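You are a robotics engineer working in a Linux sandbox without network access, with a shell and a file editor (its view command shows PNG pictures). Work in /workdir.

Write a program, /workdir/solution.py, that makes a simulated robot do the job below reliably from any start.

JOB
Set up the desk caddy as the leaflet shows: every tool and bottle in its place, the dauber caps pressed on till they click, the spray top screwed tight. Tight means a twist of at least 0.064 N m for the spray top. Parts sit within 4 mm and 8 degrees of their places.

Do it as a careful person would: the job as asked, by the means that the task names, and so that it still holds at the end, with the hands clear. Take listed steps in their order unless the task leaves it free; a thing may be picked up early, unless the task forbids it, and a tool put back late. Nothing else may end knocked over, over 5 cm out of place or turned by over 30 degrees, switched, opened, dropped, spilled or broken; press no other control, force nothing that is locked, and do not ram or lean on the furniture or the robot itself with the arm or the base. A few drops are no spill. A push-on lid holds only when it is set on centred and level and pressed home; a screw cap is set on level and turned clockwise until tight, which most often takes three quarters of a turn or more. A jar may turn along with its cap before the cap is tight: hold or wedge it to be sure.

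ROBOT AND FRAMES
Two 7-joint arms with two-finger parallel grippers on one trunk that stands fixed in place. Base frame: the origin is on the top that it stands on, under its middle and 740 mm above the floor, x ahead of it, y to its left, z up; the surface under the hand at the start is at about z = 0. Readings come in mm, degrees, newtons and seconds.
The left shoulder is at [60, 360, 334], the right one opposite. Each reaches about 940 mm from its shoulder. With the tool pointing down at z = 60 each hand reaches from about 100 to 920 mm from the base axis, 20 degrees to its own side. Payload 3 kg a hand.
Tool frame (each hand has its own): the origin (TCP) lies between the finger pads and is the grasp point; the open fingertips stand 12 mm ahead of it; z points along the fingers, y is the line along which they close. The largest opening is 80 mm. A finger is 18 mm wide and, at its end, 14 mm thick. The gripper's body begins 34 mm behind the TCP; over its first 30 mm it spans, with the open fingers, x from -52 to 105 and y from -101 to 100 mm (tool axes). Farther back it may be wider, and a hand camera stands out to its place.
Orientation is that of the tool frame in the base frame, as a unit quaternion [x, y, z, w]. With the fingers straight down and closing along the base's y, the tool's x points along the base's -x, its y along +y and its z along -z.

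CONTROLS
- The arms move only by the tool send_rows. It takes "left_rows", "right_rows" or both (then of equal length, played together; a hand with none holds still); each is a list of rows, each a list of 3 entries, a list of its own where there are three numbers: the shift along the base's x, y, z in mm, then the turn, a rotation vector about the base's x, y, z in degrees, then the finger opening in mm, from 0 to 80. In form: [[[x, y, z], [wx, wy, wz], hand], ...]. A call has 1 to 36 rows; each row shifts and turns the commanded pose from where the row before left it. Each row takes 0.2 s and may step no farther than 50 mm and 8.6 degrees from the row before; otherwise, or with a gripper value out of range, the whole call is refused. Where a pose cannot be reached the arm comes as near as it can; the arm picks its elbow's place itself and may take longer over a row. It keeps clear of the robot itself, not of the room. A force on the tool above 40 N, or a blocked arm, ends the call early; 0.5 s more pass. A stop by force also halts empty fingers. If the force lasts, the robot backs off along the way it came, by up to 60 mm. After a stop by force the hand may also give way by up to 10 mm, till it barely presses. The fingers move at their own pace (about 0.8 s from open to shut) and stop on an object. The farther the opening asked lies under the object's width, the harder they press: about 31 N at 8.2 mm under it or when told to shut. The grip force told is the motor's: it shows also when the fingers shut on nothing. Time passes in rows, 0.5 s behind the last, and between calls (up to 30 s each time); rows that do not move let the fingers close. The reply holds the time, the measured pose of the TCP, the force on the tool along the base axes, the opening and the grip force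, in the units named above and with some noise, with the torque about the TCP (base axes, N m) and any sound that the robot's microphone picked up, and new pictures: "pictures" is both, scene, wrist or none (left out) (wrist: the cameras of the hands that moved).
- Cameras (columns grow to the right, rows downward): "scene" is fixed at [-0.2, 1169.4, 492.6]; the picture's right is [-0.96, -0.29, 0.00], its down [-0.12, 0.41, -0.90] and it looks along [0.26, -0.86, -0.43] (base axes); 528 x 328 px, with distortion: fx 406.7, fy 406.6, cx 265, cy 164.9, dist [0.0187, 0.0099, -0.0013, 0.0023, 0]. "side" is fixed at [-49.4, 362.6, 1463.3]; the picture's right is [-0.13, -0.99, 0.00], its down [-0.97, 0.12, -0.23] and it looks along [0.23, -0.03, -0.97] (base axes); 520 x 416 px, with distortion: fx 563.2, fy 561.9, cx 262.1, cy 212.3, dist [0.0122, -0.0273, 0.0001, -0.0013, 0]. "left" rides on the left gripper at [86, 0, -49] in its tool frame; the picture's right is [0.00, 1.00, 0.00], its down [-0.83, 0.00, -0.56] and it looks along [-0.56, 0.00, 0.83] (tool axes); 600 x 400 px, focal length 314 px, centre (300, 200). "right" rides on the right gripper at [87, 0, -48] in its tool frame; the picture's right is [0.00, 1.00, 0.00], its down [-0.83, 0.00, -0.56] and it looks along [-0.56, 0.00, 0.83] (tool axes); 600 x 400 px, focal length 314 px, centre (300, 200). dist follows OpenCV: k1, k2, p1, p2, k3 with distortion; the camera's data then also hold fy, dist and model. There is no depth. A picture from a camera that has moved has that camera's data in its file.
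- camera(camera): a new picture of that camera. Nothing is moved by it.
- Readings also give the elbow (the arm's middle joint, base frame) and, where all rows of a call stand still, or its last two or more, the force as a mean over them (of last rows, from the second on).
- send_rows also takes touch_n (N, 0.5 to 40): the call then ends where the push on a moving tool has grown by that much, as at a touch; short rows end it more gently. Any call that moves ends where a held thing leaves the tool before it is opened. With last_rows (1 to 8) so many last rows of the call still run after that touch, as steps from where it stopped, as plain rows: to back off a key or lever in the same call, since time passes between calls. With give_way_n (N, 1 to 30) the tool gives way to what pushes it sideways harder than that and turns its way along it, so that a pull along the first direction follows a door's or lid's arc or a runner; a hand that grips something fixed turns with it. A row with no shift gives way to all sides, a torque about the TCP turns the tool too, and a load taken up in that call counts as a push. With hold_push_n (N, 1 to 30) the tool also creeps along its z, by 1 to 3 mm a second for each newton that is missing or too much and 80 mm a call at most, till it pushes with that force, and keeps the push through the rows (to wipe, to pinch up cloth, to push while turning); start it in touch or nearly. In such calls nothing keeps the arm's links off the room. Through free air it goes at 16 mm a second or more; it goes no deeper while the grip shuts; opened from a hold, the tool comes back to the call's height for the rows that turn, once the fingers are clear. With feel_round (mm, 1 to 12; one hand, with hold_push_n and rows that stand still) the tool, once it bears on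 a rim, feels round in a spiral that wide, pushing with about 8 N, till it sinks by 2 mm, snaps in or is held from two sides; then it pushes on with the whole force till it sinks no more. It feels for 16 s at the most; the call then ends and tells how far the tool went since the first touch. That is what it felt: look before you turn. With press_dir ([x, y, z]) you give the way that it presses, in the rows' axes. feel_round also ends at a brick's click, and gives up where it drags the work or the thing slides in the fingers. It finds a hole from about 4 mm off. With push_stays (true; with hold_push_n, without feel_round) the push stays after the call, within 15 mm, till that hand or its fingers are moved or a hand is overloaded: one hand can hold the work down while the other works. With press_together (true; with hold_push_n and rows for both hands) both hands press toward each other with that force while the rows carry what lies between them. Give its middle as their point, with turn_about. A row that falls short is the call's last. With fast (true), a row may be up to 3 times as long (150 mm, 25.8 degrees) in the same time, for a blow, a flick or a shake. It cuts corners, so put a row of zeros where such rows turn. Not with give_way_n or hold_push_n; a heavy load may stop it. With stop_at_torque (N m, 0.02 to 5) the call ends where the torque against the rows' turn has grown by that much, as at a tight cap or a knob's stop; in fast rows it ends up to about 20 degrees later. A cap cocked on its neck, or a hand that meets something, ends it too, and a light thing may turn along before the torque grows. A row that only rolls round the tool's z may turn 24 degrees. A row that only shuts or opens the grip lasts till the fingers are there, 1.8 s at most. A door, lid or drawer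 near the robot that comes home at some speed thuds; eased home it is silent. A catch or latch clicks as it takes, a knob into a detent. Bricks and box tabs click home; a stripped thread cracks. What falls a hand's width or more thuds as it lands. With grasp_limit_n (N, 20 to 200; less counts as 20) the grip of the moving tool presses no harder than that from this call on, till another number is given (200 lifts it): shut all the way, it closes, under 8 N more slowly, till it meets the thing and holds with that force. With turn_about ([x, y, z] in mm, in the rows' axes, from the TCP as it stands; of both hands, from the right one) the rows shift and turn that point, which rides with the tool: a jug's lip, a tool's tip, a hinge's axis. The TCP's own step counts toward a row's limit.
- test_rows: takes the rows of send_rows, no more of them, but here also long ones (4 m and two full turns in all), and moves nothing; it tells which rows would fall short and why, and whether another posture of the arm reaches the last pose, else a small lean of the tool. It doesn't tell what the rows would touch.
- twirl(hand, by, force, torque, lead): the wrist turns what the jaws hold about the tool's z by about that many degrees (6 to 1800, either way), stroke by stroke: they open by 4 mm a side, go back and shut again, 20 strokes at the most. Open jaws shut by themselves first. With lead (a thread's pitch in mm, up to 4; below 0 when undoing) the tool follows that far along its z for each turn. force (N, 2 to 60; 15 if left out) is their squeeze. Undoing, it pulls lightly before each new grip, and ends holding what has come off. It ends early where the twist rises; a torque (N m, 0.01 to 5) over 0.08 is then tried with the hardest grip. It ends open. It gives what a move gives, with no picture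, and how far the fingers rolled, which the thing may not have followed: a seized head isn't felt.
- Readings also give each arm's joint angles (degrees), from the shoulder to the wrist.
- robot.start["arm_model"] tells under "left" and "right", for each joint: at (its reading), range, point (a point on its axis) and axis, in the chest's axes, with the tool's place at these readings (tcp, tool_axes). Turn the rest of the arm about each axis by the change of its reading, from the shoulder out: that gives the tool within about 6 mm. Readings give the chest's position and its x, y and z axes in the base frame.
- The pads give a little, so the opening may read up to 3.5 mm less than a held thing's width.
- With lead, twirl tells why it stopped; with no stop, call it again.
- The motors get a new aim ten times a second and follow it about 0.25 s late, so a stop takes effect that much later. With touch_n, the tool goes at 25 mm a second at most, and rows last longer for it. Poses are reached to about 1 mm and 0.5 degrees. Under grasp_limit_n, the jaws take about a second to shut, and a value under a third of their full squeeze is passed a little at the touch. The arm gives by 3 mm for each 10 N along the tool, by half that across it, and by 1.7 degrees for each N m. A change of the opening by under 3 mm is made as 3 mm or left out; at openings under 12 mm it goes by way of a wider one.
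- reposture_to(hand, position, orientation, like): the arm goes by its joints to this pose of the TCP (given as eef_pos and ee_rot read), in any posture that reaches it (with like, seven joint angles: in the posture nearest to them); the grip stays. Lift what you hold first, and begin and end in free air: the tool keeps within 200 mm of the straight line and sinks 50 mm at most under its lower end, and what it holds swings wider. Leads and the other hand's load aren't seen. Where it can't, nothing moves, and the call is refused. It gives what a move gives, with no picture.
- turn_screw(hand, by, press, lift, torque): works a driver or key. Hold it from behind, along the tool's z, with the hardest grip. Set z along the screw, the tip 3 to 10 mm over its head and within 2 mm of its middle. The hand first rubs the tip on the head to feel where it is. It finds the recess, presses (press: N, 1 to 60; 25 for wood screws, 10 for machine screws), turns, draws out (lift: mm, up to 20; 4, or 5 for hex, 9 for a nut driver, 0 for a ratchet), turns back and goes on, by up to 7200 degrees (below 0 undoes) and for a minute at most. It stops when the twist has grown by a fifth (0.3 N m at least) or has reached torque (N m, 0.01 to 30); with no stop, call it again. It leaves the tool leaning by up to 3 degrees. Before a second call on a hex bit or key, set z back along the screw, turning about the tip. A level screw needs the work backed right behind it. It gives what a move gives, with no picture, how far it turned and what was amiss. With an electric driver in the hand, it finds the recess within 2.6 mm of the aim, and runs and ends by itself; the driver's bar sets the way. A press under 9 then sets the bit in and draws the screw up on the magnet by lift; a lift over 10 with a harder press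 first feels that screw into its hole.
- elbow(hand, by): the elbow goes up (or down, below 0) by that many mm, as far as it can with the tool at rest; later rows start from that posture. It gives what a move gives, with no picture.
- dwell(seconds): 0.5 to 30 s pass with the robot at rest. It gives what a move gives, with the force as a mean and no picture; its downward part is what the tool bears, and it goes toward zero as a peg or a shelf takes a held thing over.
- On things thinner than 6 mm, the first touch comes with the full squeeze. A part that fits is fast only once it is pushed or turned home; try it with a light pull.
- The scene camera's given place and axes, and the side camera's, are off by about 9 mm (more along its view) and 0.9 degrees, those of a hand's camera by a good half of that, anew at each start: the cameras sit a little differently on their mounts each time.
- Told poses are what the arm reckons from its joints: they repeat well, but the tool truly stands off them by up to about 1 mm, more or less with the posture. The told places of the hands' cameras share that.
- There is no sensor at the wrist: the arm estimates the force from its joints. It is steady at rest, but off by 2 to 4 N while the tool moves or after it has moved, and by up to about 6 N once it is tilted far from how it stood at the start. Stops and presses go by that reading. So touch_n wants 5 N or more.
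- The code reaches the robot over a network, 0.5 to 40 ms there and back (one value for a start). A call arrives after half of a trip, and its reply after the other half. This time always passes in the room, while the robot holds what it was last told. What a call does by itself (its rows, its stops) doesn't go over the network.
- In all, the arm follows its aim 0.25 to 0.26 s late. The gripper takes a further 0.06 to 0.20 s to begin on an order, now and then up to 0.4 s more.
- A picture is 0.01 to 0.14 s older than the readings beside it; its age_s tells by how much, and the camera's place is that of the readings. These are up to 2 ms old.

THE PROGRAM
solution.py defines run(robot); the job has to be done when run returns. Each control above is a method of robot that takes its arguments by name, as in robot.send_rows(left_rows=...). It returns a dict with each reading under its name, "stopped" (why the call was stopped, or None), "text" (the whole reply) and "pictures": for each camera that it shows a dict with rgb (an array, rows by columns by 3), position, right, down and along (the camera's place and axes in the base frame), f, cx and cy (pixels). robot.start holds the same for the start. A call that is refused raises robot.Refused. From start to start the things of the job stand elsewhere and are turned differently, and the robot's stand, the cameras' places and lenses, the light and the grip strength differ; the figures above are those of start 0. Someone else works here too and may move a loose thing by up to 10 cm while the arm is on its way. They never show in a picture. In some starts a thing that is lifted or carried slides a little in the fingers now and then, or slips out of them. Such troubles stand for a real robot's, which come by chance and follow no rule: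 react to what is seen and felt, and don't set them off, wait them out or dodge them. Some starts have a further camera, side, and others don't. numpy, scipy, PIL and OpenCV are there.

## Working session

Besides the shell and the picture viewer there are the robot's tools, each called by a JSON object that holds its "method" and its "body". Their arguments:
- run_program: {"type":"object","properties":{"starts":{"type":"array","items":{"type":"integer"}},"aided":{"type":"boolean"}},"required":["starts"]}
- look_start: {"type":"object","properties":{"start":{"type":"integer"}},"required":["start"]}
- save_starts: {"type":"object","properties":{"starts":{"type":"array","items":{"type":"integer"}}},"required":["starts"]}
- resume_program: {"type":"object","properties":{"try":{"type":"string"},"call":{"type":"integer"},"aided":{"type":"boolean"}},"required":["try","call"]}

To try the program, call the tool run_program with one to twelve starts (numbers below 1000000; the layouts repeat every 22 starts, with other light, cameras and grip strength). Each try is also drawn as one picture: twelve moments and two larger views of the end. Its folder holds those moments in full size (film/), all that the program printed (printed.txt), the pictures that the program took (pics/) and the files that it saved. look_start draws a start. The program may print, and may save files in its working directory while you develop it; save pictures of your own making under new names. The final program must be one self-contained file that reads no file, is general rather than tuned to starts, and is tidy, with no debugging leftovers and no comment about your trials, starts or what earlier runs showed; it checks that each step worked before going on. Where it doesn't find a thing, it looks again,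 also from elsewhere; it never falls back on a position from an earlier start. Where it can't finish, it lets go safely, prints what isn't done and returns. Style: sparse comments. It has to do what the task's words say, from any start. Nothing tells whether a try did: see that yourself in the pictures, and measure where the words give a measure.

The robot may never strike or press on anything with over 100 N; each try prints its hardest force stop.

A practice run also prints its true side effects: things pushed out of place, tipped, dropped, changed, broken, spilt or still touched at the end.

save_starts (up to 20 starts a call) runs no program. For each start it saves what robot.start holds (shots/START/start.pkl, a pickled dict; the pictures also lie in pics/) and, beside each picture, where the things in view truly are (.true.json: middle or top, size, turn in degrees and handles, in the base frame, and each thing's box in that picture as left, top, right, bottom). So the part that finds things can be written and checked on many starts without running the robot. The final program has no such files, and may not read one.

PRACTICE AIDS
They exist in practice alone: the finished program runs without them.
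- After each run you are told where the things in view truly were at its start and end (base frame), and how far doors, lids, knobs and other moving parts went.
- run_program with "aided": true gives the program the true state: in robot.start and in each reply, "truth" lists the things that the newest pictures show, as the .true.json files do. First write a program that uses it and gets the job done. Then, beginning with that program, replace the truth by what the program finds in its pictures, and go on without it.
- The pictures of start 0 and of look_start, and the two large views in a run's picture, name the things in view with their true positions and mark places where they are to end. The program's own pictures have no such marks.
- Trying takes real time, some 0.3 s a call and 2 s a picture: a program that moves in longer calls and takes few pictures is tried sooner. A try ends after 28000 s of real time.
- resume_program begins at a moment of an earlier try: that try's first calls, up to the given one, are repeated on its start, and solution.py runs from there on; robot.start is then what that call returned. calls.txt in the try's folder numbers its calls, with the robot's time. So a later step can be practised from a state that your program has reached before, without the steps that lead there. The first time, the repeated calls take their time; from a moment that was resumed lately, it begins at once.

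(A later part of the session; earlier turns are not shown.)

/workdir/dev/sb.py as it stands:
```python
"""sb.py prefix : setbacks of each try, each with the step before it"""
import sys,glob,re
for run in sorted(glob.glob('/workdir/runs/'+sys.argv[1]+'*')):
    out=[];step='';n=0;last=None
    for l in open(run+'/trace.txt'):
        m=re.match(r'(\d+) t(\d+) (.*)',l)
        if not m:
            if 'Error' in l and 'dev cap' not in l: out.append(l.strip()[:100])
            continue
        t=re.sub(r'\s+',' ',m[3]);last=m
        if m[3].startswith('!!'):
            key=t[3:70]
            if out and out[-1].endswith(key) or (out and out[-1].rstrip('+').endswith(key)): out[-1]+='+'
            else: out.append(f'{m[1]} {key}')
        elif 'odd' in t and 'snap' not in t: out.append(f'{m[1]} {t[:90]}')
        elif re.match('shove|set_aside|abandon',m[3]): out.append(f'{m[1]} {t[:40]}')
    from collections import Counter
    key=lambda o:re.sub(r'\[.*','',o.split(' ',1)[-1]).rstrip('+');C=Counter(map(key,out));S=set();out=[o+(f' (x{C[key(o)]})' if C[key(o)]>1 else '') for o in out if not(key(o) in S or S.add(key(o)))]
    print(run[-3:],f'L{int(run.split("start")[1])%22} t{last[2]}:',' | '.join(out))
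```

{"method": "run_program", "body": {"starts": [494,516,538,484,506,498,501,502,503,488,490,492], "aided": false}}

```text
start 494: the program ran to its end; ended at 2299 s after 1469 calls; force stops 0; side effects: none; picture: runs/051_start494/film.png
truly, at the start (base frame, mm): desk caddy middle [253.0, 280.0, 15.0], turned -90.0 degrees; spotted cup middle [395.0, 358.0, 39.0], turned -67.0 degrees; dome brush middle [21.0, 97.0, 28.0], turned -47.0 degrees; caddy divider middle [371.0, 220.0, 44.0], turned -88.0 degrees; pocket ruler middle [214.0, 558.0, 16.0], turned -154.0 degrees; paper creaser middle [289.0, 606.0, 17.0], turned -154.0 degrees; black dauber middle [234.0, -87.0, 39.0], turned 2.0 degrees; teal dauber middle [375.0, -45.0, 39.0], turned 100.0 degrees; pink dauber middle [122.0, 228.0, 39.0], turned -27.0 degrees; spritz bottle middle [195.0, -23.0, 40.0], turned -86.0 degrees; mini mister middle [376.0, 10.0, 41.0], turned -153.0 degrees; stamp scrubber middle [134.0, 152.0, 31.0], turned -41.0 degrees; mop brush middle [177.0, 532.0, 20.0], turned -154.0 degrees; glue pen middle [249.0, 591.0, 20.0], turned -154.0 degrees; detail brush middle [333.0, 619.0, 19.0], turned -154.0 degrees; dauber cap middle [278.0, 94.0, 10.0], turned -6.0 degrees
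truly, at the end (base frame, mm): desk caddy middle [254.0, 282.0, 15.0], turned -91.0 degrees; spotted cup middle [291.0, 385.0, 45.0], turned -91.0 degrees; dome brush middle [212.0, 390.0, 34.0], turned -32.0 degrees; caddy divider middle [254.0, 302.0, 46.0], turned -1.0 degrees; pocket ruler middle [194.0, 334.0, 81.0], turned -89.0 degrees; paper creaser middle [137.0, 322.0, 3.0], turned -13.0 degrees; black dauber middle [295.0, 265.0, 45.0], turned -178.0 degrees; teal dauber middle [295.0, 215.0, 45.0], turned 112.0 degrees; pink dauber middle [294.0, 166.0, 45.0], turned -71.0 degrees; spritz bottle middle [214.0, 267.0, 46.0], turned -52.0 degrees; mini mister middle [212.0, 217.0, 47.0], turned -169.0 degrees; stamp scrubber middle [212.0, 167.0, 37.0], turned -72.0 degrees; mop brush middle [304.0, 364.0, 94.0], turned 149.0 degrees; glue pen middle [278.0, 364.0, 73.0], turned 91.0 degrees; detail brush middle [291.0, 388.0, 85.0], turned 131.0 degrees; dauber cap middle [295.0, 215.0, 80.0], turned -7.0 degrees
1469 Not done: creaser

start 516: the program ran to its end; ended at 2042 s after 1174 calls; force stops 0; side effects: none; picture: runs/051_start516/film.png
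truly, at the start (base frame, mm): desk caddy middle [253.0, 280.0, 15.0], turned -90.0 degrees; spotted cup middle [395.0, 358.0, 39.0], turned -67.0 degrees; dome brush middle [21.0, 97.0, 28.0], turned -47.0 degrees; caddy divider middle [371.0, 220.0, 44.0], turned -88.0 degrees; pocket ruler middle [214.0, 558.0, 16.0], turned -154.0 degrees; paper creaser middle [289.0, 606.0, 17.0], turned -154.0 degrees; black dauber middle [234.0, -87.0, 39.0], turned 2.0 degrees; teal dauber middle [375.0, -45.0, 39.0], turned 100.0 degrees; pink dauber middle [122.0, 228.0, 39.0], turned -27.0 degrees; spritz bottle middle [195.0, -23.0, 40.0], turned -86.0 degrees; mini mister middle [376.0, 10.0, 41.0], turned -153.0 degrees; stamp scrubber middle [134.0, 152.0, 31.0], turned -41.0 degrees; mop brush middle [177.0, 532.0, 20.0], turned -154.0 degrees; glue pen middle [249.0, 591.0, 20.0], turned -154.0 degrees; detail brush middle [333.0, 619.0, 19.0], turned -154.0 degrees; dauber cap middle [278.0, 94.0, 10.0], turned -6.0 degrees
truly, at the end (base frame, mm): desk caddy middle [254.0, 282.0, 15.0], turned -91.0 degrees; spotted cup middle [292.0, 385.0, 45.0], turned -91.0 degrees; dome brush middle [211.0, 391.0, 34.0], turned -33.0 degrees; caddy divider middle [254.0, 302.0, 46.0], turned -1.0 degrees; pocket ruler middle [194.0, 334.0, 81.0], turned -91.0 degrees; paper creaser middle [230.0, 334.0, 71.0], turned -91.0 degrees; black dauber middle [295.0, 265.0, 45.0], turned -179.0 degrees; teal dauber middle [295.0, 215.0, 45.0], turned 110.0 degrees; pink dauber middle [294.0, 166.0, 45.0], turned -71.0 degrees; spritz bottle middle [213.0, 265.0, 46.0], turned 129.0 degrees; mini mister middle [213.0, 217.0, 47.0], turned -154.0 degrees; stamp scrubber middle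 [211.0, 166.0, 37.0], turned -101.0 degrees; mop brush middle [304.0, 365.0, 94.0], turned -67.0 degrees; glue pen middle [278.0, 364.0, 73.0], turned 87.0 degrees; detail brush middle [292.0, 387.0, 85.0], turned 130.0 degrees; dauber cap middle [295.0, 215.0, 80.0], turned -14.0 degrees
1174 The caddy is set up.

start 538: the program ran to its end; ended at 2275 s after 1470 calls; force stops 0; side effects: none; picture: runs/051_start538/film.png
truly, at the start (base frame, mm): desk caddy middle [254.0, 280.0, 15.0], turned -90.0 degrees; spotted cup middle [395.0, 358.0, 39.0], turned -67.0 degrees; dome brush middle [21.0, 97.0, 28.0], turned -47.0 degrees; caddy divider middle [371.0, 220.0, 44.0], turned -88.0 degrees; pocket ruler middle [214.0, 558.0, 16.0], turned -154.0 degrees; paper creaser middle [289.0, 606.0, 17.0], turned -154.0 degrees; black dauber middle [234.0, -87.0, 39.0], turned 2.0 degrees; teal dauber middle [375.0, -45.0, 39.0], turned 100.0 degrees; pink dauber middle [122.0, 228.0, 39.0], turned -27.0 degrees; spritz bottle middle [195.0, -23.0, 40.0], turned -86.0 degrees; mini mister middle [376.0, 10.0, 41.0], turned -154.0 degrees; stamp scrubber middle [134.0, 152.0, 31.0], turned -41.0 degrees; mop brush middle [177.0, 532.0, 20.0], turned -154.0 degrees; glue pen middle [249.0, 591.0, 20.0], turned -154.0 degrees; detail brush middle [333.0, 619.0, 19.0], turned -154.0 degrees; dauber cap middle [278.0, 94.0, 10.0], turned -6.0 degrees
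truly, at the end (base frame, mm): desk caddy middle [253.0, 282.0, 15.0], turned -91.0 degrees; spotted cup middle [289.0, 384.0, 45.0], turned -91.0 degrees; dome brush middle [212.0, 391.0, 34.0], turned -33.0 degrees; caddy divider middle [253.0, 302.0, 46.0], turned -1.0 degrees; pocket ruler middle [193.0, 335.0, 81.0], turned -90.0 degrees; paper creaser middle [227.0, 334.0, 71.0], turned -91.0 degrees; black dauber middle [294.0, 267.0, 45.0], turned -178.0 degrees; teal dauber middle [294.0, 216.0, 45.0], turned 99.0 degrees; pink dauber middle [293.0, 166.0, 45.0], turned -73.0 degrees; spritz bottle middle [212.0, 267.0, 46.0], turned -42.0 degrees; mini mister middle [212.0, 218.0, 47.0], turned -170.0 degrees; stamp scrubber middle [211.0, 166.0, 37.0], turned -87.0 degrees; mop brush middle [300.0, 364.0, 94.0], turned -46.0 degrees; glue pen middle [275.0, 365.0, 73.0], turned 97.0 degrees; detail brush middle [288.0, 387.0, 85.0], turned 156.0 degrees; dauber cap middle [294.0, 216.0, 80.0], turned -3.0 degrees
1470 The caddy is set up.

start 484: the program ran to its end; ended at 1739 s after 932 calls; force stops 1, the hardest at 54 N; side effects: none; picture: runs/051_start484/film.png
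truly, at the start (base frame, mm): desk caddy middle [320.0, 344.0, 15.0], turned -91.0 degrees; spotted cup middle [456.0, 462.0, 39.0], turned -85.0 degrees; dome brush middle [184.0, 210.0, 28.0], turned -17.0 degrees; caddy divider middle [444.0, 296.0, 44.0], turned -86.0 degrees; pocket ruler middle [256.0, 636.0, 16.0], turned 176.0 degrees; paper creaser middle [345.0, 639.0, 17.0], turned 176.0 degrees; black dauber middle [443.0, -27.0, 39.0], turned 28.0 degrees; teal dauber middle [500.0, 126.0, 39.0], turned -143.0 degrees; pink dauber middle [519.0, 32.0, 39.0], turned -134.0 degrees; spritz bottle middle [530.0, -115.0, 40.0], turned -2.0 degrees; mini mister middle [437.0, 168.0, 41.0], turned -65.0 degrees; stamp scrubber middle [340.0, 137.0, 31.0], turned 5.0 degrees; mop brush middle [211.0, 632.0, 20.0], turned 176.0 degrees; glue pen middle [302.0, 646.0, 20.0], turned 176.0 degrees; detail brush middle [389.0, 629.0, 19.0], turned 176.0 degrees; dauber cap middle [159.0, 444.0, 10.0], turned 11.0 degrees
truly, at the end (base frame, mm): desk caddy middle [319.0, 345.0, 15.0], turned -91.0 degrees; spotted cup middle [358.0, 449.0, 45.0], turned -91.0 degrees; dome brush middle [278.0, 454.0, 34.0], turned 161.0 degrees; caddy divider middle [320.0, 365.0, 46.0], turned 179.0 degrees; pocket ruler middle [260.0, 399.0, 81.0], turned -92.0 degrees; paper creaser middle [435.0, -214.0, 3.0], turned -6.0 degrees; black dauber middle [361.0, 328.0, 45.0], turned 103.0 degrees; teal dauber middle [360.0, 279.0, 45.0], turned -54.0 degrees; pink dauber middle [360.0, 229.0, 45.0], turned -135.0 degrees; spritz bottle middle [279.0, 329.0, 46.0], turned -36.0 degrees; mini mister middle [278.0, 281.0, 47.0], turned -51.0 degrees; stamp scrubber middle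 [276.0, 230.0, 37.0], turned 36.0 degrees; mop brush middle [370.0, 428.0, 94.0], turned 70.0 degrees; glue pen middle [344.0, 429.0, 73.0], turned 89.0 degrees; detail brush middle [358.0, 452.0, 85.0], turned 146.0 degrees; dauber cap middle [360.0, 229.0, 80.0], turned 21.0 degrees
932 Not done: creaser

start 506: the program ran to its end; ended at 1733 s after 970 calls; force stops 0; side effects: none; picture: runs/051_start506/film.png
truly, at the start (base frame, mm): desk caddy middle [320.0, 344.0, 15.0], turned -91.0 degrees; spotted cup middle [456.0, 462.0, 39.0], turned -85.0 degrees; dome brush middle [184.0, 210.0, 28.0], turned -17.0 degrees; caddy divider middle [444.0, 296.0, 44.0], turned -86.0 degrees; pocket ruler middle [256.0, 636.0, 16.0], turned 176.0 degrees; paper creaser middle [345.0, 639.0, 17.0], turned 176.0 degrees; black dauber middle [443.0, -27.0, 39.0], turned 28.0 degrees; teal dauber middle [500.0, 126.0, 39.0], turned -143.0 degrees; pink dauber middle [519.0, 32.0, 39.0], turned -134.0 degrees; spritz bottle middle [530.0, -115.0, 40.0], turned -2.0 degrees; mini mister middle [437.0, 168.0, 41.0], turned -65.0 degrees; stamp scrubber middle [340.0, 137.0, 31.0], turned 5.0 degrees; mop brush middle [211.0, 632.0, 20.0], turned 176.0 degrees; glue pen middle [302.0, 646.0, 20.0], turned 176.0 degrees; detail brush middle [389.0, 629.0, 19.0], turned 176.0 degrees; dauber cap middle [159.0, 444.0, 10.0], turned 11.0 degrees
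truly, at the end (base frame, mm): desk caddy middle [322.0, 348.0, 15.0], turned -92.0 degrees; spotted cup middle [362.0, 451.0, 45.0], turned -91.0 degrees; dome brush middle [283.0, 457.0, 34.0], turned 146.0 degrees; caddy divider middle [323.0, 368.0, 46.0], turned 178.0 degrees; pocket ruler middle [263.0, 402.0, 81.0], turned -92.0 degrees; paper creaser middle [300.0, 401.0, 71.0], turned -92.0 degrees; black dauber middle [363.0, 331.0, 45.0], turned 101.0 degrees; teal dauber middle [361.0, 281.0, 45.0], turned -58.0 degrees; pink dauber middle [359.0, 230.0, 45.0], turned -134.0 degrees; spritz bottle middle [280.0, 334.0, 46.0], turned -112.0 degrees; mini mister middle [280.0, 284.0, 47.0], turned -66.0 degrees; stamp scrubber middle [277.0, 233.0, 37.0], turned -24.0 degrees; mop brush middle [375.0, 431.0, 94.0], turned 74.0 degrees; glue pen middle [349.0, 432.0, 73.0], turned 92.0 degrees; detail brush middle [363.0, 454.0, 85.0], turned 128.0 degrees; dauber cap middle [359.0, 230.0, 80.0], turned 34.0 degrees
970 The caddy is set up.

start 498: the program ran to its end; ended at 1718 s after 989 calls; force stops 0; side effects: none; picture: runs/051_start498/film.png
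truly, at the start (base frame, mm): desk caddy middle [313.0, 327.0, 15.0], turned -89.0 degrees; spotted cup middle [520.0, 654.0, 39.0], turned -123.0 degrees; dome brush middle [424.0, 39.0, 28.0], turned -85.0 degrees; caddy divider middle [441.0, 180.0, 44.0], turned -99.0 degrees; pocket ruler middle [255.0, 639.0, 16.0], turned 170.0 degrees; paper creaser middle [343.0, 635.0, 17.0], turned 170.0 degrees; black dauber middle [506.0, -19.0, 39.0], turned 178.0 degrees; teal dauber middle [454.0, 388.0, 39.0], turned 74.0 degrees; pink dauber middle [224.0, 23.0, 39.0], turned 102.0 degrees; spritz bottle middle [86.0, 136.0, 40.0], turned -17.0 degrees; mini mister middle [269.0, -43.0, 41.0], turned 163.0 degrees; stamp scrubber middle [180.0, 208.0, 31.0], turned 60.0 degrees; mop brush middle [209.0, 640.0, 20.0], turned 170.0 degrees; glue pen middle [301.0, 646.0, 20.0], turned 170.0 degrees; detail brush middle [386.0, 620.0, 19.0], turned 170.0 degrees; dauber cap middle [214.0, 130.0, 10.0], turned 2.0 degrees
truly, at the end (base frame, mm): desk caddy middle [316.0, 329.0, 15.0], turned -89.0 degrees; spotted cup middle [351.0, 433.0, 45.0], turned -88.0 degrees; dome brush middle [271.0, 434.0, 34.0], turned 21.0 degrees; caddy divider middle [316.0, 349.0, 46.0], turned -179.0 degrees; pocket ruler middle [255.0, 380.0, 81.0], turned -88.0 degrees; paper creaser middle [291.0, 380.0, 71.0], turned -89.0 degrees; black dauber middle [358.0, 315.0, 45.0], turned -89.0 degrees; teal dauber middle [360.0, 264.0, 45.0], turned 92.0 degrees; pink dauber middle [360.0, 213.0, 45.0], turned 74.0 degrees; spritz bottle middle [276.0, 313.0, 46.0], turned 7.0 degrees; mini mister middle [277.0, 262.0, 47.0], turned 27.0 degrees; stamp scrubber middle [279.0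, 213.0, 37.0], turned 31.0 degrees; mop brush middle [365.0, 413.0, 94.0], turned 157.0 degrees; glue pen middle [339.0, 412.0, 73.0], turned 149.0 degrees; detail brush middle [382.0, 596.0, 17.0], turned 147.0 degrees; dauber cap middle [358.0, 315.0, 80.0], turned -43.0 degrees
989 Not done: detail brush

start 501: the program ran to its end; ended at 2478 s after 1594 calls; force stops 1, the hardest at 50 N; side effects: none; picture: runs/051_start501/film.png
truly, at the start (base frame, mm): desk caddy middle [308.0, 330.0, 15.0], turned -90.0 degrees; spotted cup middle [444.0, 444.0, 39.0], turned -73.0 degrees; dome brush middle [138.0, 132.0, 28.0], turned -6.0 degrees; caddy divider middle [429.0, 259.0, 44.0], turned -87.0 degrees; pocket ruler middle [180.0, 658.0, 16.0], turned 150.0 degrees; paper creaser middle [262.0, 624.0, 17.0], turned 150.0 degrees; black dauber middle [318.0, 127.0, 39.0], turned -56.0 degrees; teal dauber middle [171.0, 202.0, 39.0], turned -159.0 degrees; pink dauber middle [201.0, -16.0, 39.0], turned 158.0 degrees; spritz bottle middle [85.0, -13.0, 40.0], turned -100.0 degrees; mini mister middle [259.0, 47.0, 41.0], turned -68.0 degrees; stamp scrubber middle [224.0, -78.0, 31.0], turned -161.0 degrees; mop brush middle [138.0, 675.0, 20.0], turned 150.0 degrees; glue pen middle [227.0, 648.0, 20.0], turned 150.0 degrees; detail brush middle [298.0, 595.0, 19.0], turned 150.0 degrees; dauber cap middle [181.0, 276.0, 10.0], turned -30.0 degrees
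truly, at the end (base frame, mm): desk caddy middle [314.0, 336.0, 15.0], turned -91.0 degrees; spotted cup middle [352.0, 441.0, 45.0], turned -89.0 degrees; dome brush middle [273.0, 443.0, 34.0], turned -67.0 degrees; caddy divider middle [315.0, 356.0, 46.0], turned -1.0 degrees; pocket ruler middle [182.0, 658.0, 16.0], turned 150.0 degrees; paper creaser middle [249.0, 593.0, 15.0], turned 142.0 degrees; black dauber middle [356.0, 320.0, 45.0], turned -125.0 degrees; teal dauber middle [355.0, 271.0, 45.0], turned -155.0 degrees; pink dauber middle [355.0, 221.0, 45.0], turned 159.0 degrees; spritz bottle middle [275.0, 320.0, 46.0], turned -119.0 degrees; mini mister middle [274.0, 271.0, 47.0], turned -83.0 degrees; stamp scrubber middle [274.0, 221.0, 37.0], turned -12.0 degrees; mop brush middle [366.0, 421.0, 94.0], turned 77.0 degrees; glue pen middle [340.0, 420.0, 73.0], turned 163.0 degrees; detail brush middle [352.0, 443.0, 85.0], turned 129.0 degrees; dauber cap middle [356.0, 320.0, 80.0], turned -71.0 degrees
CRASH RuntimeError('dev cap')

start 502: the program ran to its end; ended at 1794 s after 1051 calls; force stops 0; side effects: none; picture: runs/051_start502/film.png
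truly, at the start (base frame, mm): desk caddy middle [304.0, 313.0, 15.0], turned -87.0 degrees; spotted cup middle [539.0, 633.0, 39.0], turned -136.0 degrees; dome brush middle [539.0, 26.0, 28.0], turned 30.0 degrees; caddy divider middle [451.0, 279.0, 44.0], turned -92.0 degrees; pocket ruler middle [234.0, 579.0, 16.0], turned 170.0 degrees; paper creaser middle [323.0, 574.0, 17.0], turned 170.0 degrees; black dauber middle [388.0, 45.0, 39.0], turned 94.0 degrees; teal dauber middle [122.0, 118.0, 39.0], turned 105.0 degrees; pink dauber middle [321.0, 79.0, 39.0], turned -37.0 degrees; spritz bottle middle [257.0, 34.0, 40.0], turned 39.0 degrees; mini mister middle [537.0, -53.0, 41.0], turned -94.0 degrees; stamp scrubber middle [331.0, -51.0, 31.0], turned 176.0 degrees; mop brush middle [189.0, 580.0, 20.0], turned 170.0 degrees; glue pen middle [281.0, 585.0, 20.0], turned 170.0 degrees; detail brush middle [366.0, 559.0, 19.0], turned 170.0 degrees; dauber cap middle [454.0, 119.0, 10.0], turned -12.0 degrees
truly, at the end (base frame, mm): desk caddy middle [305.0, 315.0, 15.0], turned -86.0 degrees; spotted cup middle [334.0, 420.0, 45.0], turned -86.0 degrees; dome brush middle [254.0, 421.0, 34.0], turned -101.0 degrees; caddy divider middle [304.0, 335.0, 46.0], turned 4.0 degrees; pocket ruler middle [241.0, 363.0, 81.0], turned -86.0 degrees; paper creaser middle [278.0, 366.0, 71.0], turned -87.0 degrees; black dauber middle [348.0, 303.0, 45.0], turned -171.0 degrees; teal dauber middle [351.0, 253.0, 45.0], turned 112.0 degrees; pink dauber middle [354.0, 201.0, 45.0], turned -16.0 degrees; spritz bottle middle [266.0, 297.0, 46.0], turned -6.0 degrees; mini mister middle [269.0, 247.0, 47.0], turned -61.0 degrees; stamp scrubber middle [273.0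, 197.0, 37.0], turned -88.0 degrees; mop brush middle [348.0, 401.0, 94.0], turned -72.0 degrees; glue pen middle [324.0, 399.0, 73.0], turned 91.0 degrees; detail brush middle [335.0, 422.0, 85.0], turned 106.0 degrees; dauber cap middle [348.0, 303.0, 80.0], turned -117.0 degrees
1051 The caddy is set up.

start 503: the program ran to its end; ended at 1940 s after 1171 calls; force stops 0; side effects: none; picture: runs/051_start503/film.png
truly, at the start (base frame, mm): desk caddy middle [316.0, 442.0, 15.0], turned -85.0 degrees; spotted cup middle [471.0, 539.0, 39.0], turned 3.0 degrees; dome brush middle [489.0, 221.0, 28.0], turned -89.0 degrees; caddy divider middle [459.0, 385.0, 44.0], turned -92.0 degrees; pocket ruler middle [225.0, 726.0, 16.0], turned 171.0 degrees; paper creaser middle [313.0, 723.0, 17.0], turned 171.0 degrees; black dauber middle [272.0, 61.0, 39.0], turned 46.0 degrees; teal dauber middle [325.0, 140.0, 39.0], turned 111.0 degrees; pink dauber middle [436.0, 129.0, 39.0], turned 134.0 degrees; spritz bottle middle [288.0, 252.0, 40.0], turned 27.0 degrees; mini mister middle [610.0, 157.0, 41.0], turned -51.0 degrees; stamp scrubber middle [639.0, 269.0, 31.0], turned -1.0 degrees; mop brush middle [179.0, 725.0, 20.0], turned 171.0 degrees; glue pen middle [271.0, 733.0, 20.0], turned 171.0 degrees; detail brush middle [357.0, 708.0, 19.0], turned 171.0 degrees; dauber cap middle [160.0, 243.0, 10.0], turned -12.0 degrees
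truly, at the end (base frame, mm): desk caddy middle [314.0, 438.0, 15.0], turned -87.0 degrees; spotted cup middle [345.0, 543.0, 45.0], turned -88.0 degrees; dome brush middle [266.0, 542.0, 34.0], turned 140.0 degrees; caddy divider middle [314.0, 458.0, 46.0], turned 3.0 degrees; pocket ruler middle [252.0, 487.0, 81.0], turned -87.0 degrees; paper creaser middle [287.0, 489.0, 71.0], turned -87.0 degrees; black dauber middle [358.0, 425.0, 45.0], turned 74.0 degrees; teal dauber middle [361.0, 375.0, 45.0], turned 159.0 degrees; pink dauber middle [364.0, 325.0, 45.0], turned -86.0 degrees; spritz bottle middle [275.0, 420.0, 46.0], turned 137.0 degrees; mini mister middle [278.0, 371.0, 47.0], turned 43.0 degrees; stamp scrubber middle [282.0, 320.0, 37.0], turned 43.0 degrees; mop brush middle [358.0, 522.0, 94.0], turned 29.0 degrees; glue pen middle [332.0, 523.0, 73.0], turned -176.0 degrees; detail brush middle [345.0, 546.0, 85.0], turned 130.0 degrees; dauber cap middle [364.0, 325.0, 80.0], turned -24.0 degrees
1171 The caddy is set up.

start 488: the program ran to its end; ended at 1702 s after 987 calls; force stops 0; side effects: none; picture: runs/051_start488/film.png
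truly, at the start (base frame, mm): desk caddy middle [316.0, 223.0, 15.0], turned -90.0 degrees; spotted cup middle [463.0, 13.0, 39.0], turned -94.0 degrees; dome brush middle [189.0, 138.0, 28.0], turned 103.0 degrees; caddy divider middle [479.0, 223.0, 44.0], turned -87.0 degrees; pocket ruler middle [222.0, 528.0, 16.0], turned 147.0 degrees; paper creaser middle [301.0, 489.0, 17.0], turned 147.0 degrees; black dauber middle [100.0, -56.0, 39.0], turned 172.0 degrees; teal dauber middle [182.0, 291.0, 39.0], turned -96.0 degrees; pink dauber middle [473.0, -98.0, 39.0], turned -145.0 degrees; spritz bottle middle [312.0, -48.0, 40.0], turned -140.0 degrees; mini mister middle [371.0, -79.0, 41.0], turned -130.0 degrees; stamp scrubber middle [228.0, -126.0, 31.0], turned 159.0 degrees; mop brush middle [180.0, 546.0, 20.0], turned 147.0 degrees; glue pen middle [267.0, 516.0, 20.0], turned 147.0 degrees; detail brush middle [335.0, 458.0, 19.0], turned 147.0 degrees; dauber cap middle [354.0, 22.0, 10.0], turned 134.0 degrees
truly, at the end (base frame, mm): desk caddy middle [317.0, 224.0, 15.0], turned -90.0 degrees; spotted cup middle [354.0, 326.0, 45.0], turned -90.0 degrees; dome brush middle [275.0, 332.0, 34.0], turned -16.0 degrees; caddy divider middle [317.0, 244.0, 46.0], turned 0.0 degrees; pocket ruler middle [258.0, 276.0, 81.0], turned -90.0 degrees; paper creaser middle [293.0, 277.0, 71.0], turned -90.0 degrees; black dauber middle [358.0, 208.0, 45.0], turned 129.0 degrees; teal dauber middle [359.0, 159.0, 45.0], turned -114.0 degrees; pink dauber middle [359.0, 107.0, 45.0], turned -144.0 degrees; spritz bottle middle [277.0, 209.0, 46.0], turned 72.0 degrees; mini mister middle [277.0, 157.0, 47.0], turned 110.0 degrees; stamp scrubber middle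 [277.0, 109.0, 37.0], turned -6.0 degrees; mop brush middle [368.0, 306.0, 94.0], turned -80.0 degrees; glue pen middle [341.0, 306.0, 73.0], turned 139.0 degrees; detail brush middle [354.0, 329.0, 85.0], turned 127.0 degrees; dauber cap middle [359.0, 159.0, 80.0], turned -164.0 degrees
987 The caddy is set up.

start 490: the program ran to its end; ended at 1400 s after 851 calls; force stops 0; side effects: none; picture: runs/051_start490/film.png
truly, at the start (base frame, mm): desk caddy middle [308.0, 228.0, 15.0], turned -105.0 degrees; spotted cup middle [483.0, 303.0, 39.0], turned -110.0 degrees; dome brush middle [237.0, -10.0, 28.0], turned -140.0 degrees; caddy divider middle [458.0, 160.0, 44.0], turned -90.0 degrees; pocket ruler middle [379.0, 537.0, 16.0], turned 172.0 degrees; paper creaser middle [467.0, 534.0, 17.0], turned 172.0 degrees; black dauber middle [510.0, 170.0, 39.0], turned 178.0 degrees; teal dauber middle [250.0, -108.0, 39.0], turned 5.0 degrees; pink dauber middle [397.0, -87.0, 39.0], turned 16.0 degrees; spritz bottle middle [554.0, -21.0, 40.0], turned -118.0 degrees; mini mister middle [331.0, -22.0, 41.0], turned -166.0 degrees; stamp scrubber middle [633.0, -76.0, 31.0], turned -97.0 degrees; mop brush middle [333.0, 536.0, 20.0], turned 172.0 degrees; glue pen middle [425.0, 544.0, 20.0], turned 172.0 degrees; detail brush middle [511.0, 520.0, 19.0], turned 172.0 degrees; dauber cap middle [31.0, 133.0, 10.0], turned -87.0 degrees
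truly, at the end (base frame, mm): desk caddy middle [308.0, 229.0, 15.0], turned -105.0 degrees; spotted cup middle [369.0, 322.0, 45.0], turned -105.0 degrees; dome brush middle [294.0, 346.0, 34.0], turned 86.0 degrees; caddy divider middle [313.0, 249.0, 46.0], turned -14.0 degrees; pocket ruler middle [264.0, 294.0, 81.0], turned -105.0 degrees; paper creaser middle [299.0, 286.0, 71.0], turned -105.0 degrees; black dauber middle [344.0, 204.0, 45.0], turned -106.0 degrees; teal dauber middle [332.0, 155.0, 45.0], turned 170.0 degrees; pink dauber middle [319.0, 107.0, 45.0], turned 76.0 degrees; spritz bottle middle [265.0, 223.0, 46.0], turned -110.0 degrees; mini mister middle [253.0, 176.0, 47.0], turned -166.0 degrees; stamp scrubber middle [239.0, 128.0, 37.0], turned -82.0 degrees; mop brush middle [377.0, 300.0, 94.0], turned 56.0 degrees; glue pen middle [351.0, 306.0, 73.0], turned 137.0 degrees; detail brush middle [371.0, 325.0, 85.0], turned 102.0 degrees; dauber cap middle [319.0, 107.0, 80.0], turned -104.0 degrees
851 The caddy is set up.

start 492: the program ran to its end; ended at 1406 s after 846 calls; force stops 1, the hardest at 40 N; side effects: none; picture: runs/051_start492/film.png
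truly, at the start (base frame, mm): desk caddy middle [308.0, -70.0, 15.0], turned -90.0 degrees; spotted cup middle [468.0, 65.0, 39.0], turned -137.0 degrees; dome brush middle [272.0, -314.0, 28.0], turned 155.0 degrees; caddy divider middle [478.0, -177.0, 44.0], turned -81.0 degrees; pocket ruler middle [189.0, 203.0, 16.0], turned 176.0 degrees; paper creaser middle [278.0, 207.0, 17.0], turned 176.0 degrees; black dauber middle [594.0, -400.0, 39.0], turned 40.0 degrees; teal dauber middle [502.0, -312.0, 39.0], turned -61.0 degrees; pink dauber middle [295.0, -438.0, 39.0], turned 33.0 degrees; spritz bottle middle [402.0, -256.0, 40.0], turned 66.0 degrees; mini mister middle [300.0, -248.0, 41.0], turned 122.0 degrees; stamp scrubber middle [229.0, -406.0, 31.0], turned -123.0 degrees; mop brush middle [144.0, 198.0, 20.0], turned 176.0 degrees; glue pen middle [235.0, 214.0, 20.0], turned 176.0 degrees; detail brush middle [322.0, 196.0, 19.0], turned 176.0 degrees; dauber cap middle [162.0, -115.0, 10.0], turned 85.0 degrees
truly, at the end (base frame, mm): desk caddy middle [308.0, -71.0, 15.0], turned -90.0 degrees; spotted cup middle [343.0, 34.0, 45.0], turned -88.0 degrees; dome brush middle [264.0, 39.0, 34.0], turned -175.0 degrees; caddy divider middle [307.0, -51.0, 46.0], turned -180.0 degrees; pocket ruler middle [248.0, -20.0, 81.0], turned -89.0 degrees; paper creaser middle [283.0, -19.0, 71.0], turned -90.0 degrees; black dauber middle [350.0, -86.0, 45.0], turned 131.0 degrees; teal dauber middle [349.0, -137.0, 45.0], turned -58.0 degrees; pink dauber middle [350.0, -187.0, 45.0], turned -135.0 degrees; spritz bottle middle [267.0, -87.0, 46.0], turned -38.0 degrees; mini mister middle [269.0, -137.0, 47.0], turned 123.0 degrees; stamp scrubber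 middle [267.0, -188.0, 37.0], turned 102.0 degrees; mop brush middle [357.0, 14.0, 94.0], turned 79.0 degrees; glue pen middle [332.0, 14.0, 73.0], turned 90.0 degrees; detail brush middle [344.0, 37.0, 85.0], turned 115.0 degrees; dauber cap middle [350.0, -86.0, 80.0], turned 84.0 degrees
846 The caddy is set up.
```

```bash
cd /workdir/dev && python sb.py 051 2>&1 | cut -c1-520; f(){ grep -v "test row\|sight\|  hold\|feel\|  travel\|  bear\|  aim" ../runs/051_start$1/trace.txt | awk -v lo=$2 -v hi=$3 '$1>=lo && $1<=hi' | cut -c1-130; }; echo; f 484 700 940 | head -50
```

```text
484 L0 t1739: 58 set_aside third cap | 278  odd {'heard': 'thud'} | 278 spritz bottle: it slipped out of the right hand | 317 spritz bottle: it won't go in | 799  odd {'heard': 'thud, thud'} | 799 creaser: it slipped out of the right hand | 815 creaser: no hand gets at it+++ | 932 Not done: creaser
488 L4 t1702: 65 set_aside third cap | 65 set_aside mister | 91 set_aside spray top | 91 set_aside dome brush | 753 mop brush: it isn't where it was | 987 The caddy is set up.
490 L6 t1400: 851 The caddy is set up.
492 L8 t1406: 64 set_aside spray top | 446 spray top: the left hand met something | 846 The caddy is set up.
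494 L10 t2299: 1106 creaser: the left hand met something | 1146 creaser: it slipped out of the right hand | 1163 creaser: no hand gets at it+ (x2) | 1211 ruler: it slipped out of the left hand | 1239 ruler: the hands can't meet | 1315 ruler: it has shifted in the fingers | 1469 Not done: creaser
498 L14 t1718: 68 set_aside spray top | 766 detail brush: it slipped out of the left hand | 774 detail brush: no hand gets at it+++ | 989 Not done: detail brush
501 L17 t2478: 64 set_aside spray top | 204 first cap: it won't go in | 269 third cap: it isn't where it was | 809 spray top: it doesn't feel tight+ | 1241  odd {'heard': 'thud'} (x2) | 1241 dome brush: it slipped out of the left hand (x2) | 1341 dome brush: it won't go in | 1361 dome brush: it has shifted in the fingers | 1550 creaser: the left hand shut to 0 mm, not 18 | 1558 creaser: it slipped out of the left hand | 1570 creaser: it isn't where it was+++
502 L18 t1794: 67 set_aside spray top | 244 third cap: it isn't where it was | 332  odd {'heard': 'thud'} | 332 scrubber: it slipped out of the right hand | 1051 The caddy is set up.
503 L19 t1940: 68 set_aside spray top | 228 first cap: it won't go in+ | 239 first cap: it has shifted in the fingers | 464 spray top: it won't go in | 908 mop brush: it isn't where it was+ | 971 mop brush: it has shifted in the fingers | 1171 The caddy is set up.
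506 L0 t1733: 58 set_aside third cap | 109 divider: it has shifted in the fingers | 293 spritz bottle: it slipped out of the right hand | 970 The caddy is set up.
516 L10 t2042: 218 second cap: it won't go in | 281 spritz bottle: it slipped out of the right hand | 1044 ruler: it slipped out of the left hand | 1174 The caddy is set up.
538 L10 t2275: 1197 ruler: the hands can't meet | 1271 ruler: it won't go in | 1333 ruler: it isn't where it was | 1470 The caddy is set up.

702 t1254 take detail brush left s89 b-75 y0 c6.5 at [393.7 700.   18.8] y176.0 t90
709 t1269 insert detail brush left s89 b-75 y-90 c3.0
725 t1321 take mop brush left s90 b60 y0 c17.6 at [216.5 711.7  20. ] y175.9 t90
737 t1338 insert mop brush left s90 b60 y90 c8.0
766 t1389 take creaser left s60 b-90 y90 c21.0 at [348.9 703.8  16.5] y175.9 t90
773 t1405 hand_over creaser left s60 b-90 y90 -> s106 b-30 y-180
791 t1434 insert creaser right s107 b-30 y-180 c5.7
799 t1446   odd {'heard': 'thud, thud'}
799 t1446 !! creaser: it slipped out of the right hand
801 t1452 seek creaser
815 t1469   find creaser [ 439.2 -148.8    2.5] y174.7 t90 0.64
815 t1469   find creaser None 0.00
815 t1469   find creaser None 0.00
815 t1469   find creaser None 0.00
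815 t1469   find creaser None 0.00
815 t1469   seek [ 439.2 -148.8    2.5] y174.7 t90
815 t1469 !! creaser: no hand gets at it
815 t1469 !! creaser: no hand gets at it
815 t1469 take ruler left s60 b-90 y90 c41.7 at [261.2 710.8  15.5] y175.8 t90
828 t1509 put_down ruler left [353.  -13.    1.5] y45.0 t90
835 t1539 take ruler right s80 b-90 y90 c33.2 at [352.1 -13.1   1.5] y45.2 t90
852 t1566 hand_over ruler right s80 b-90 y90 -> s134 b30 y90
867 t1594 insert ruler left s133 b30 y90 c4.5
897 t1647 inspect 
906 t1670 !! creaser: no hand gets at it
906 t1670 inspect 
918 t1703 !! creaser: no hand gets at it
918 t1703 inspect 
932 t1739 !! Not done: creaser
```

```bash
cd /workdir/dev && python sv.py 3 0.85 051_start484:800-815:creaser 051_start498:760-775:detail 051_start494:1147-1163:creaser 2>&1 | tail -3
```

```text
(no output)
```

View /workdir/view/a.png

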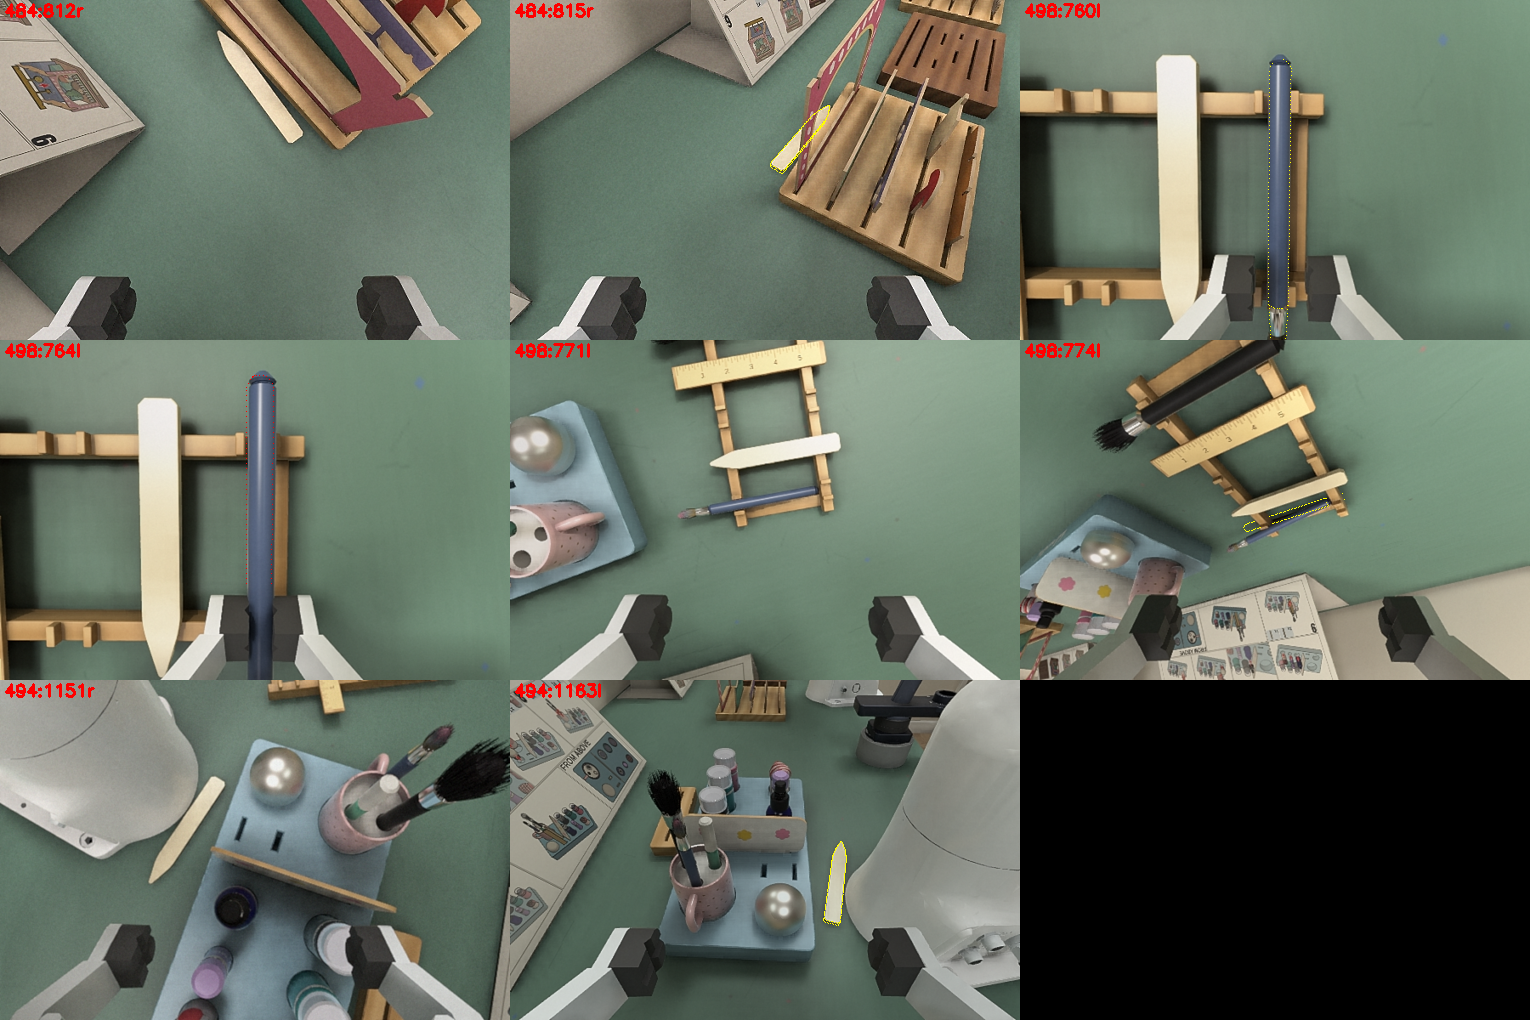

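```bash
cd /workdir/dev && f(){ grep -v "test row\|feel\|  travel\|  bear\|  aim" ../runs/051_start$1/trace.txt | awk -v lo=$2 -v hi=$3 '$1>=lo && $1<=hi' | cut -c1-130; }; f 498 764 775; echo; f 501 1535 1600; python sv.py 3 0.85 051_start501:1540-1594:creaser
```

```text
764 t1302   hold [0. 0. 0.] [0. 0. 0.] like 0.83 own w 8.7  
764 t1302 insert detail brush left s90 b-60 y-90 c1.0
766 t1304 !! detail brush: it slipped out of the left hand
768 t1311 seek detail brush
774 t1322   find detail brush [376.1 551.4   4.8] y171.1 t90 0.47
774 t1322   find detail brush [390.8 297.2  34.8] y-179.0 t90 0.27
774 t1322   find detail brush [393.8 664.9  24.8] y-8.9 t90 0.40
774 t1322   find detail brush [393.7 663.6  18.8] y-8.9 t90 0.34
774 t1322   find detail brush [376.3 552.8  10.8] y171.1 t90 0.47
774 t1322   seek [376.1 551.4   4.8] y171.1 t90
774 t1322 !! detail brush: no hand gets at it
774 t1322 !! detail brush: no hand gets at it
774 t1322 take mop brush left s90 b75 y0 c13.6 at [223.3 719.3  20. ] y170.7 t90

1538 t2334 take creaser left s60 b-90 y90 c22.3 at [294.5 679.7  16.5] y150.3 t90
1547 t2351   sight creaser [-3.1 -1.2  0. ] 2.9 0.25
1547 t2351   sight rack [ 1.9 -0.2  0. ] -0.1 0.32
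1547 t2351   find rack [230.5 642.3   0. ] y150.3 t0 0.38
1547 t2351   sight rack [ 1.9 -0.2  0. ] -0.1 0.32
1547 t2351   sight creaser [-3.9  1.1  0. ] 3.0 0.24
1550 t2355 !! creaser: the left hand shut to 0 mm, not 18
1551 t2356 take creaser left s60 b-90 y90 c22.3 at [289.5 682.1  16.5] y153.2 t90
1554 t2366   sight creaser [-2.7 -3.5  0. ] 0.9 0.24
1554 t2366   sight rack [ 1.6 -0.4  0. ] -0.1 0.25
1554 t2366   find rack [230.1 642.9   0. ] y150.3 t0 0.38
1554 t2366   sight rack [ 1.6 -0.4  0. ] -0.1 0.25
1554 t2366   sight creaser [-4.8 -2.1  0. ] 1.0 0.24
1558 t2371 !! creaser: it slipped out of the left hand
1561 t2378 seek creaser
1567 t2392   find creaser [223.3 554.9   2.5] y-36.7 t90 0.49
1567 t2392   find creaser None 0.00
1567 t2392   find creaser [285.3 644.8  22.5] y144.3 t90 0.58
1567 t2392   find creaser [221.9 555.3  16.5] y-36.2 t90 0.56
1567 t2392   find creaser [220.9 551.8   8.5] y-36.1 t90 0.52
1567 t2392   seek [285.3 644.8  22.5] y144.3 t90
1567 t2392 take creaser left s24 b-90 y90 c20.6 at [285.3 644.8  22.5] y144.3 t90
1570 t2405   sight creaser [ 0.5 -0.2  0. ] -0.0 0.44
1570 t2405   find creaser [224.  558.4   2.5] y-37.8 t90 0.63
1570 t2405   find creaser None 0.00
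1570 t2405   find creaser [276.  625.5  22.5] y142.1 t90 0.53
1570 t2405   find creaser [273.8 622.7  16.5] y142.1 t90 0.60
1570 t2405   find creaser [220.3 553.8   8.5] y-37.8 t90 0.65
1570 t2405   sight creaser [ 0.5 -0.2  0. ] -0.0 0.44
1570 t2405 !! creaser: it isn't where it was
1571 t2408 seek creaser
1577 t2422   sight creaser [-0.1  0.3  0. ] 1.3 0.37
1577 t2422   find creaser [221.  553.1   2.5] y-36.8 t90 0.49
1577 t2422   find creaser None 0.00
1577 t2422   find creaser [284.7 641.6  22.5] y143.5 t90 0.49
1577 t2422   find creaser [220.7 554.9  16.5] y-37.0 t90 0.51
1577 t2422   find creaser [220.2 552.9   8.5] y-36.8 t90 0.53
1577 t2422   sight creaser [-0.1  0.3  0. ] 1.3 0.37
1577 t2422   seek [221.  553.1   2.5] y-36.8 t90
1577 t2422 take creaser left s80 b-90 y90 c46.1 at [221.  553.1   2.5] y-36.8 t90
1580 t2437   sight creaser [1.1 1.9 0. ] -0.6 0.34
1580 t2437   find creaser [224.6 559.4   2.5] y-37.4 t90 0.60
1580 t2437   find creaser None 0.00
1580 t2437   find creaser [292.5 638.1  22.5] y138.8 t90 0.58
1580 t2437   find creaser [275.1 626.1  16.5] y142.6 t90 0.58
1580 t2437   find creaser [282.4 635.2   8.5] y142.5 t90 0.61
1580 t2437   sight creaser [1.1 1.9 0. ] -0.6 0.34
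1580 t2437 !! creaser: it isn't where it was
1581 t2439 take creaser left s60 b-90 y90 c30.6 at [224.6 559.4   2.5] y-37.4 t90
1584 t2448   sight creaser [0.1 0.2 0. ] 0.2 0.33
1584 t2448   find creaser [316.  673.8   2.5] y138.8 t90 0.57
1584 t2448   find creaser None 0.00
1584 t2448   find creaser [294.1 640.5  22.5] y139.1 t90 0.56
1584 t2448   find creaser [291.7 641.4  16.5] y140.0 t90 0.59
1584 t2448   find creaser [289.5 642.9   8.5] y140.8 t90 0.60
1584 t2448   sight creaser [0.1 0.2 0. ] 0.2 0.33
1584 t2448 !! creaser: it isn't where it was
1585 t2450 seek creaser
1591 t2465   sight creaser [ 0.5 -0.8  0. ] 2.4 0.25
1591 t2465   find creaser [288.5 643.5   2.5] y143.0 t90 0.60
1591 t2465   find creaser None 0.00
1591 t2465   find creaser [287.3 642.3  22.5] y142.6 t90 0.66
1591 t2465   find creaser [287.7 642.2  16.5] y142.2 t90 0.68
1591 t2465   find creaser [286.  639.7   8.5] y142.1 t90 0.69
1591 t2465   sight creaser [ 0.5 -0.8  0. ] 2.4 0.25
1591 t2465   seek [287.3 642.3  22.5] y142.6 t90
1591 t2465 take creaser left s24 b-90 y90 c20.6 at [287.3 642.3  22.5] y142.6 t90
1594 t2478   sight creaser [0.4 0.5 0. ] 1.1 0.40
1594 t2478   find creaser [220.8 555.4   2.5] y-38.3 t90 0.61
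1594 t2478   find creaser None 0.00
1594 t2478   find creaser [207.1 537.1  22.5] y-38.5 t90 0.48
1594 t2478   find creaser [283.4 633.6  16.5] y141.6 t90 0.63
1594 t2478   find creaser [220.8 555.1   8.5] y-38.3 t90 0.65
1594 t2478   sight creaser [0.4 0.5 0. ] 1.1 0.40
1594 t2478 !! creaser: it isn't where it was
1595 t2478 Traceback (most recent call last):
```

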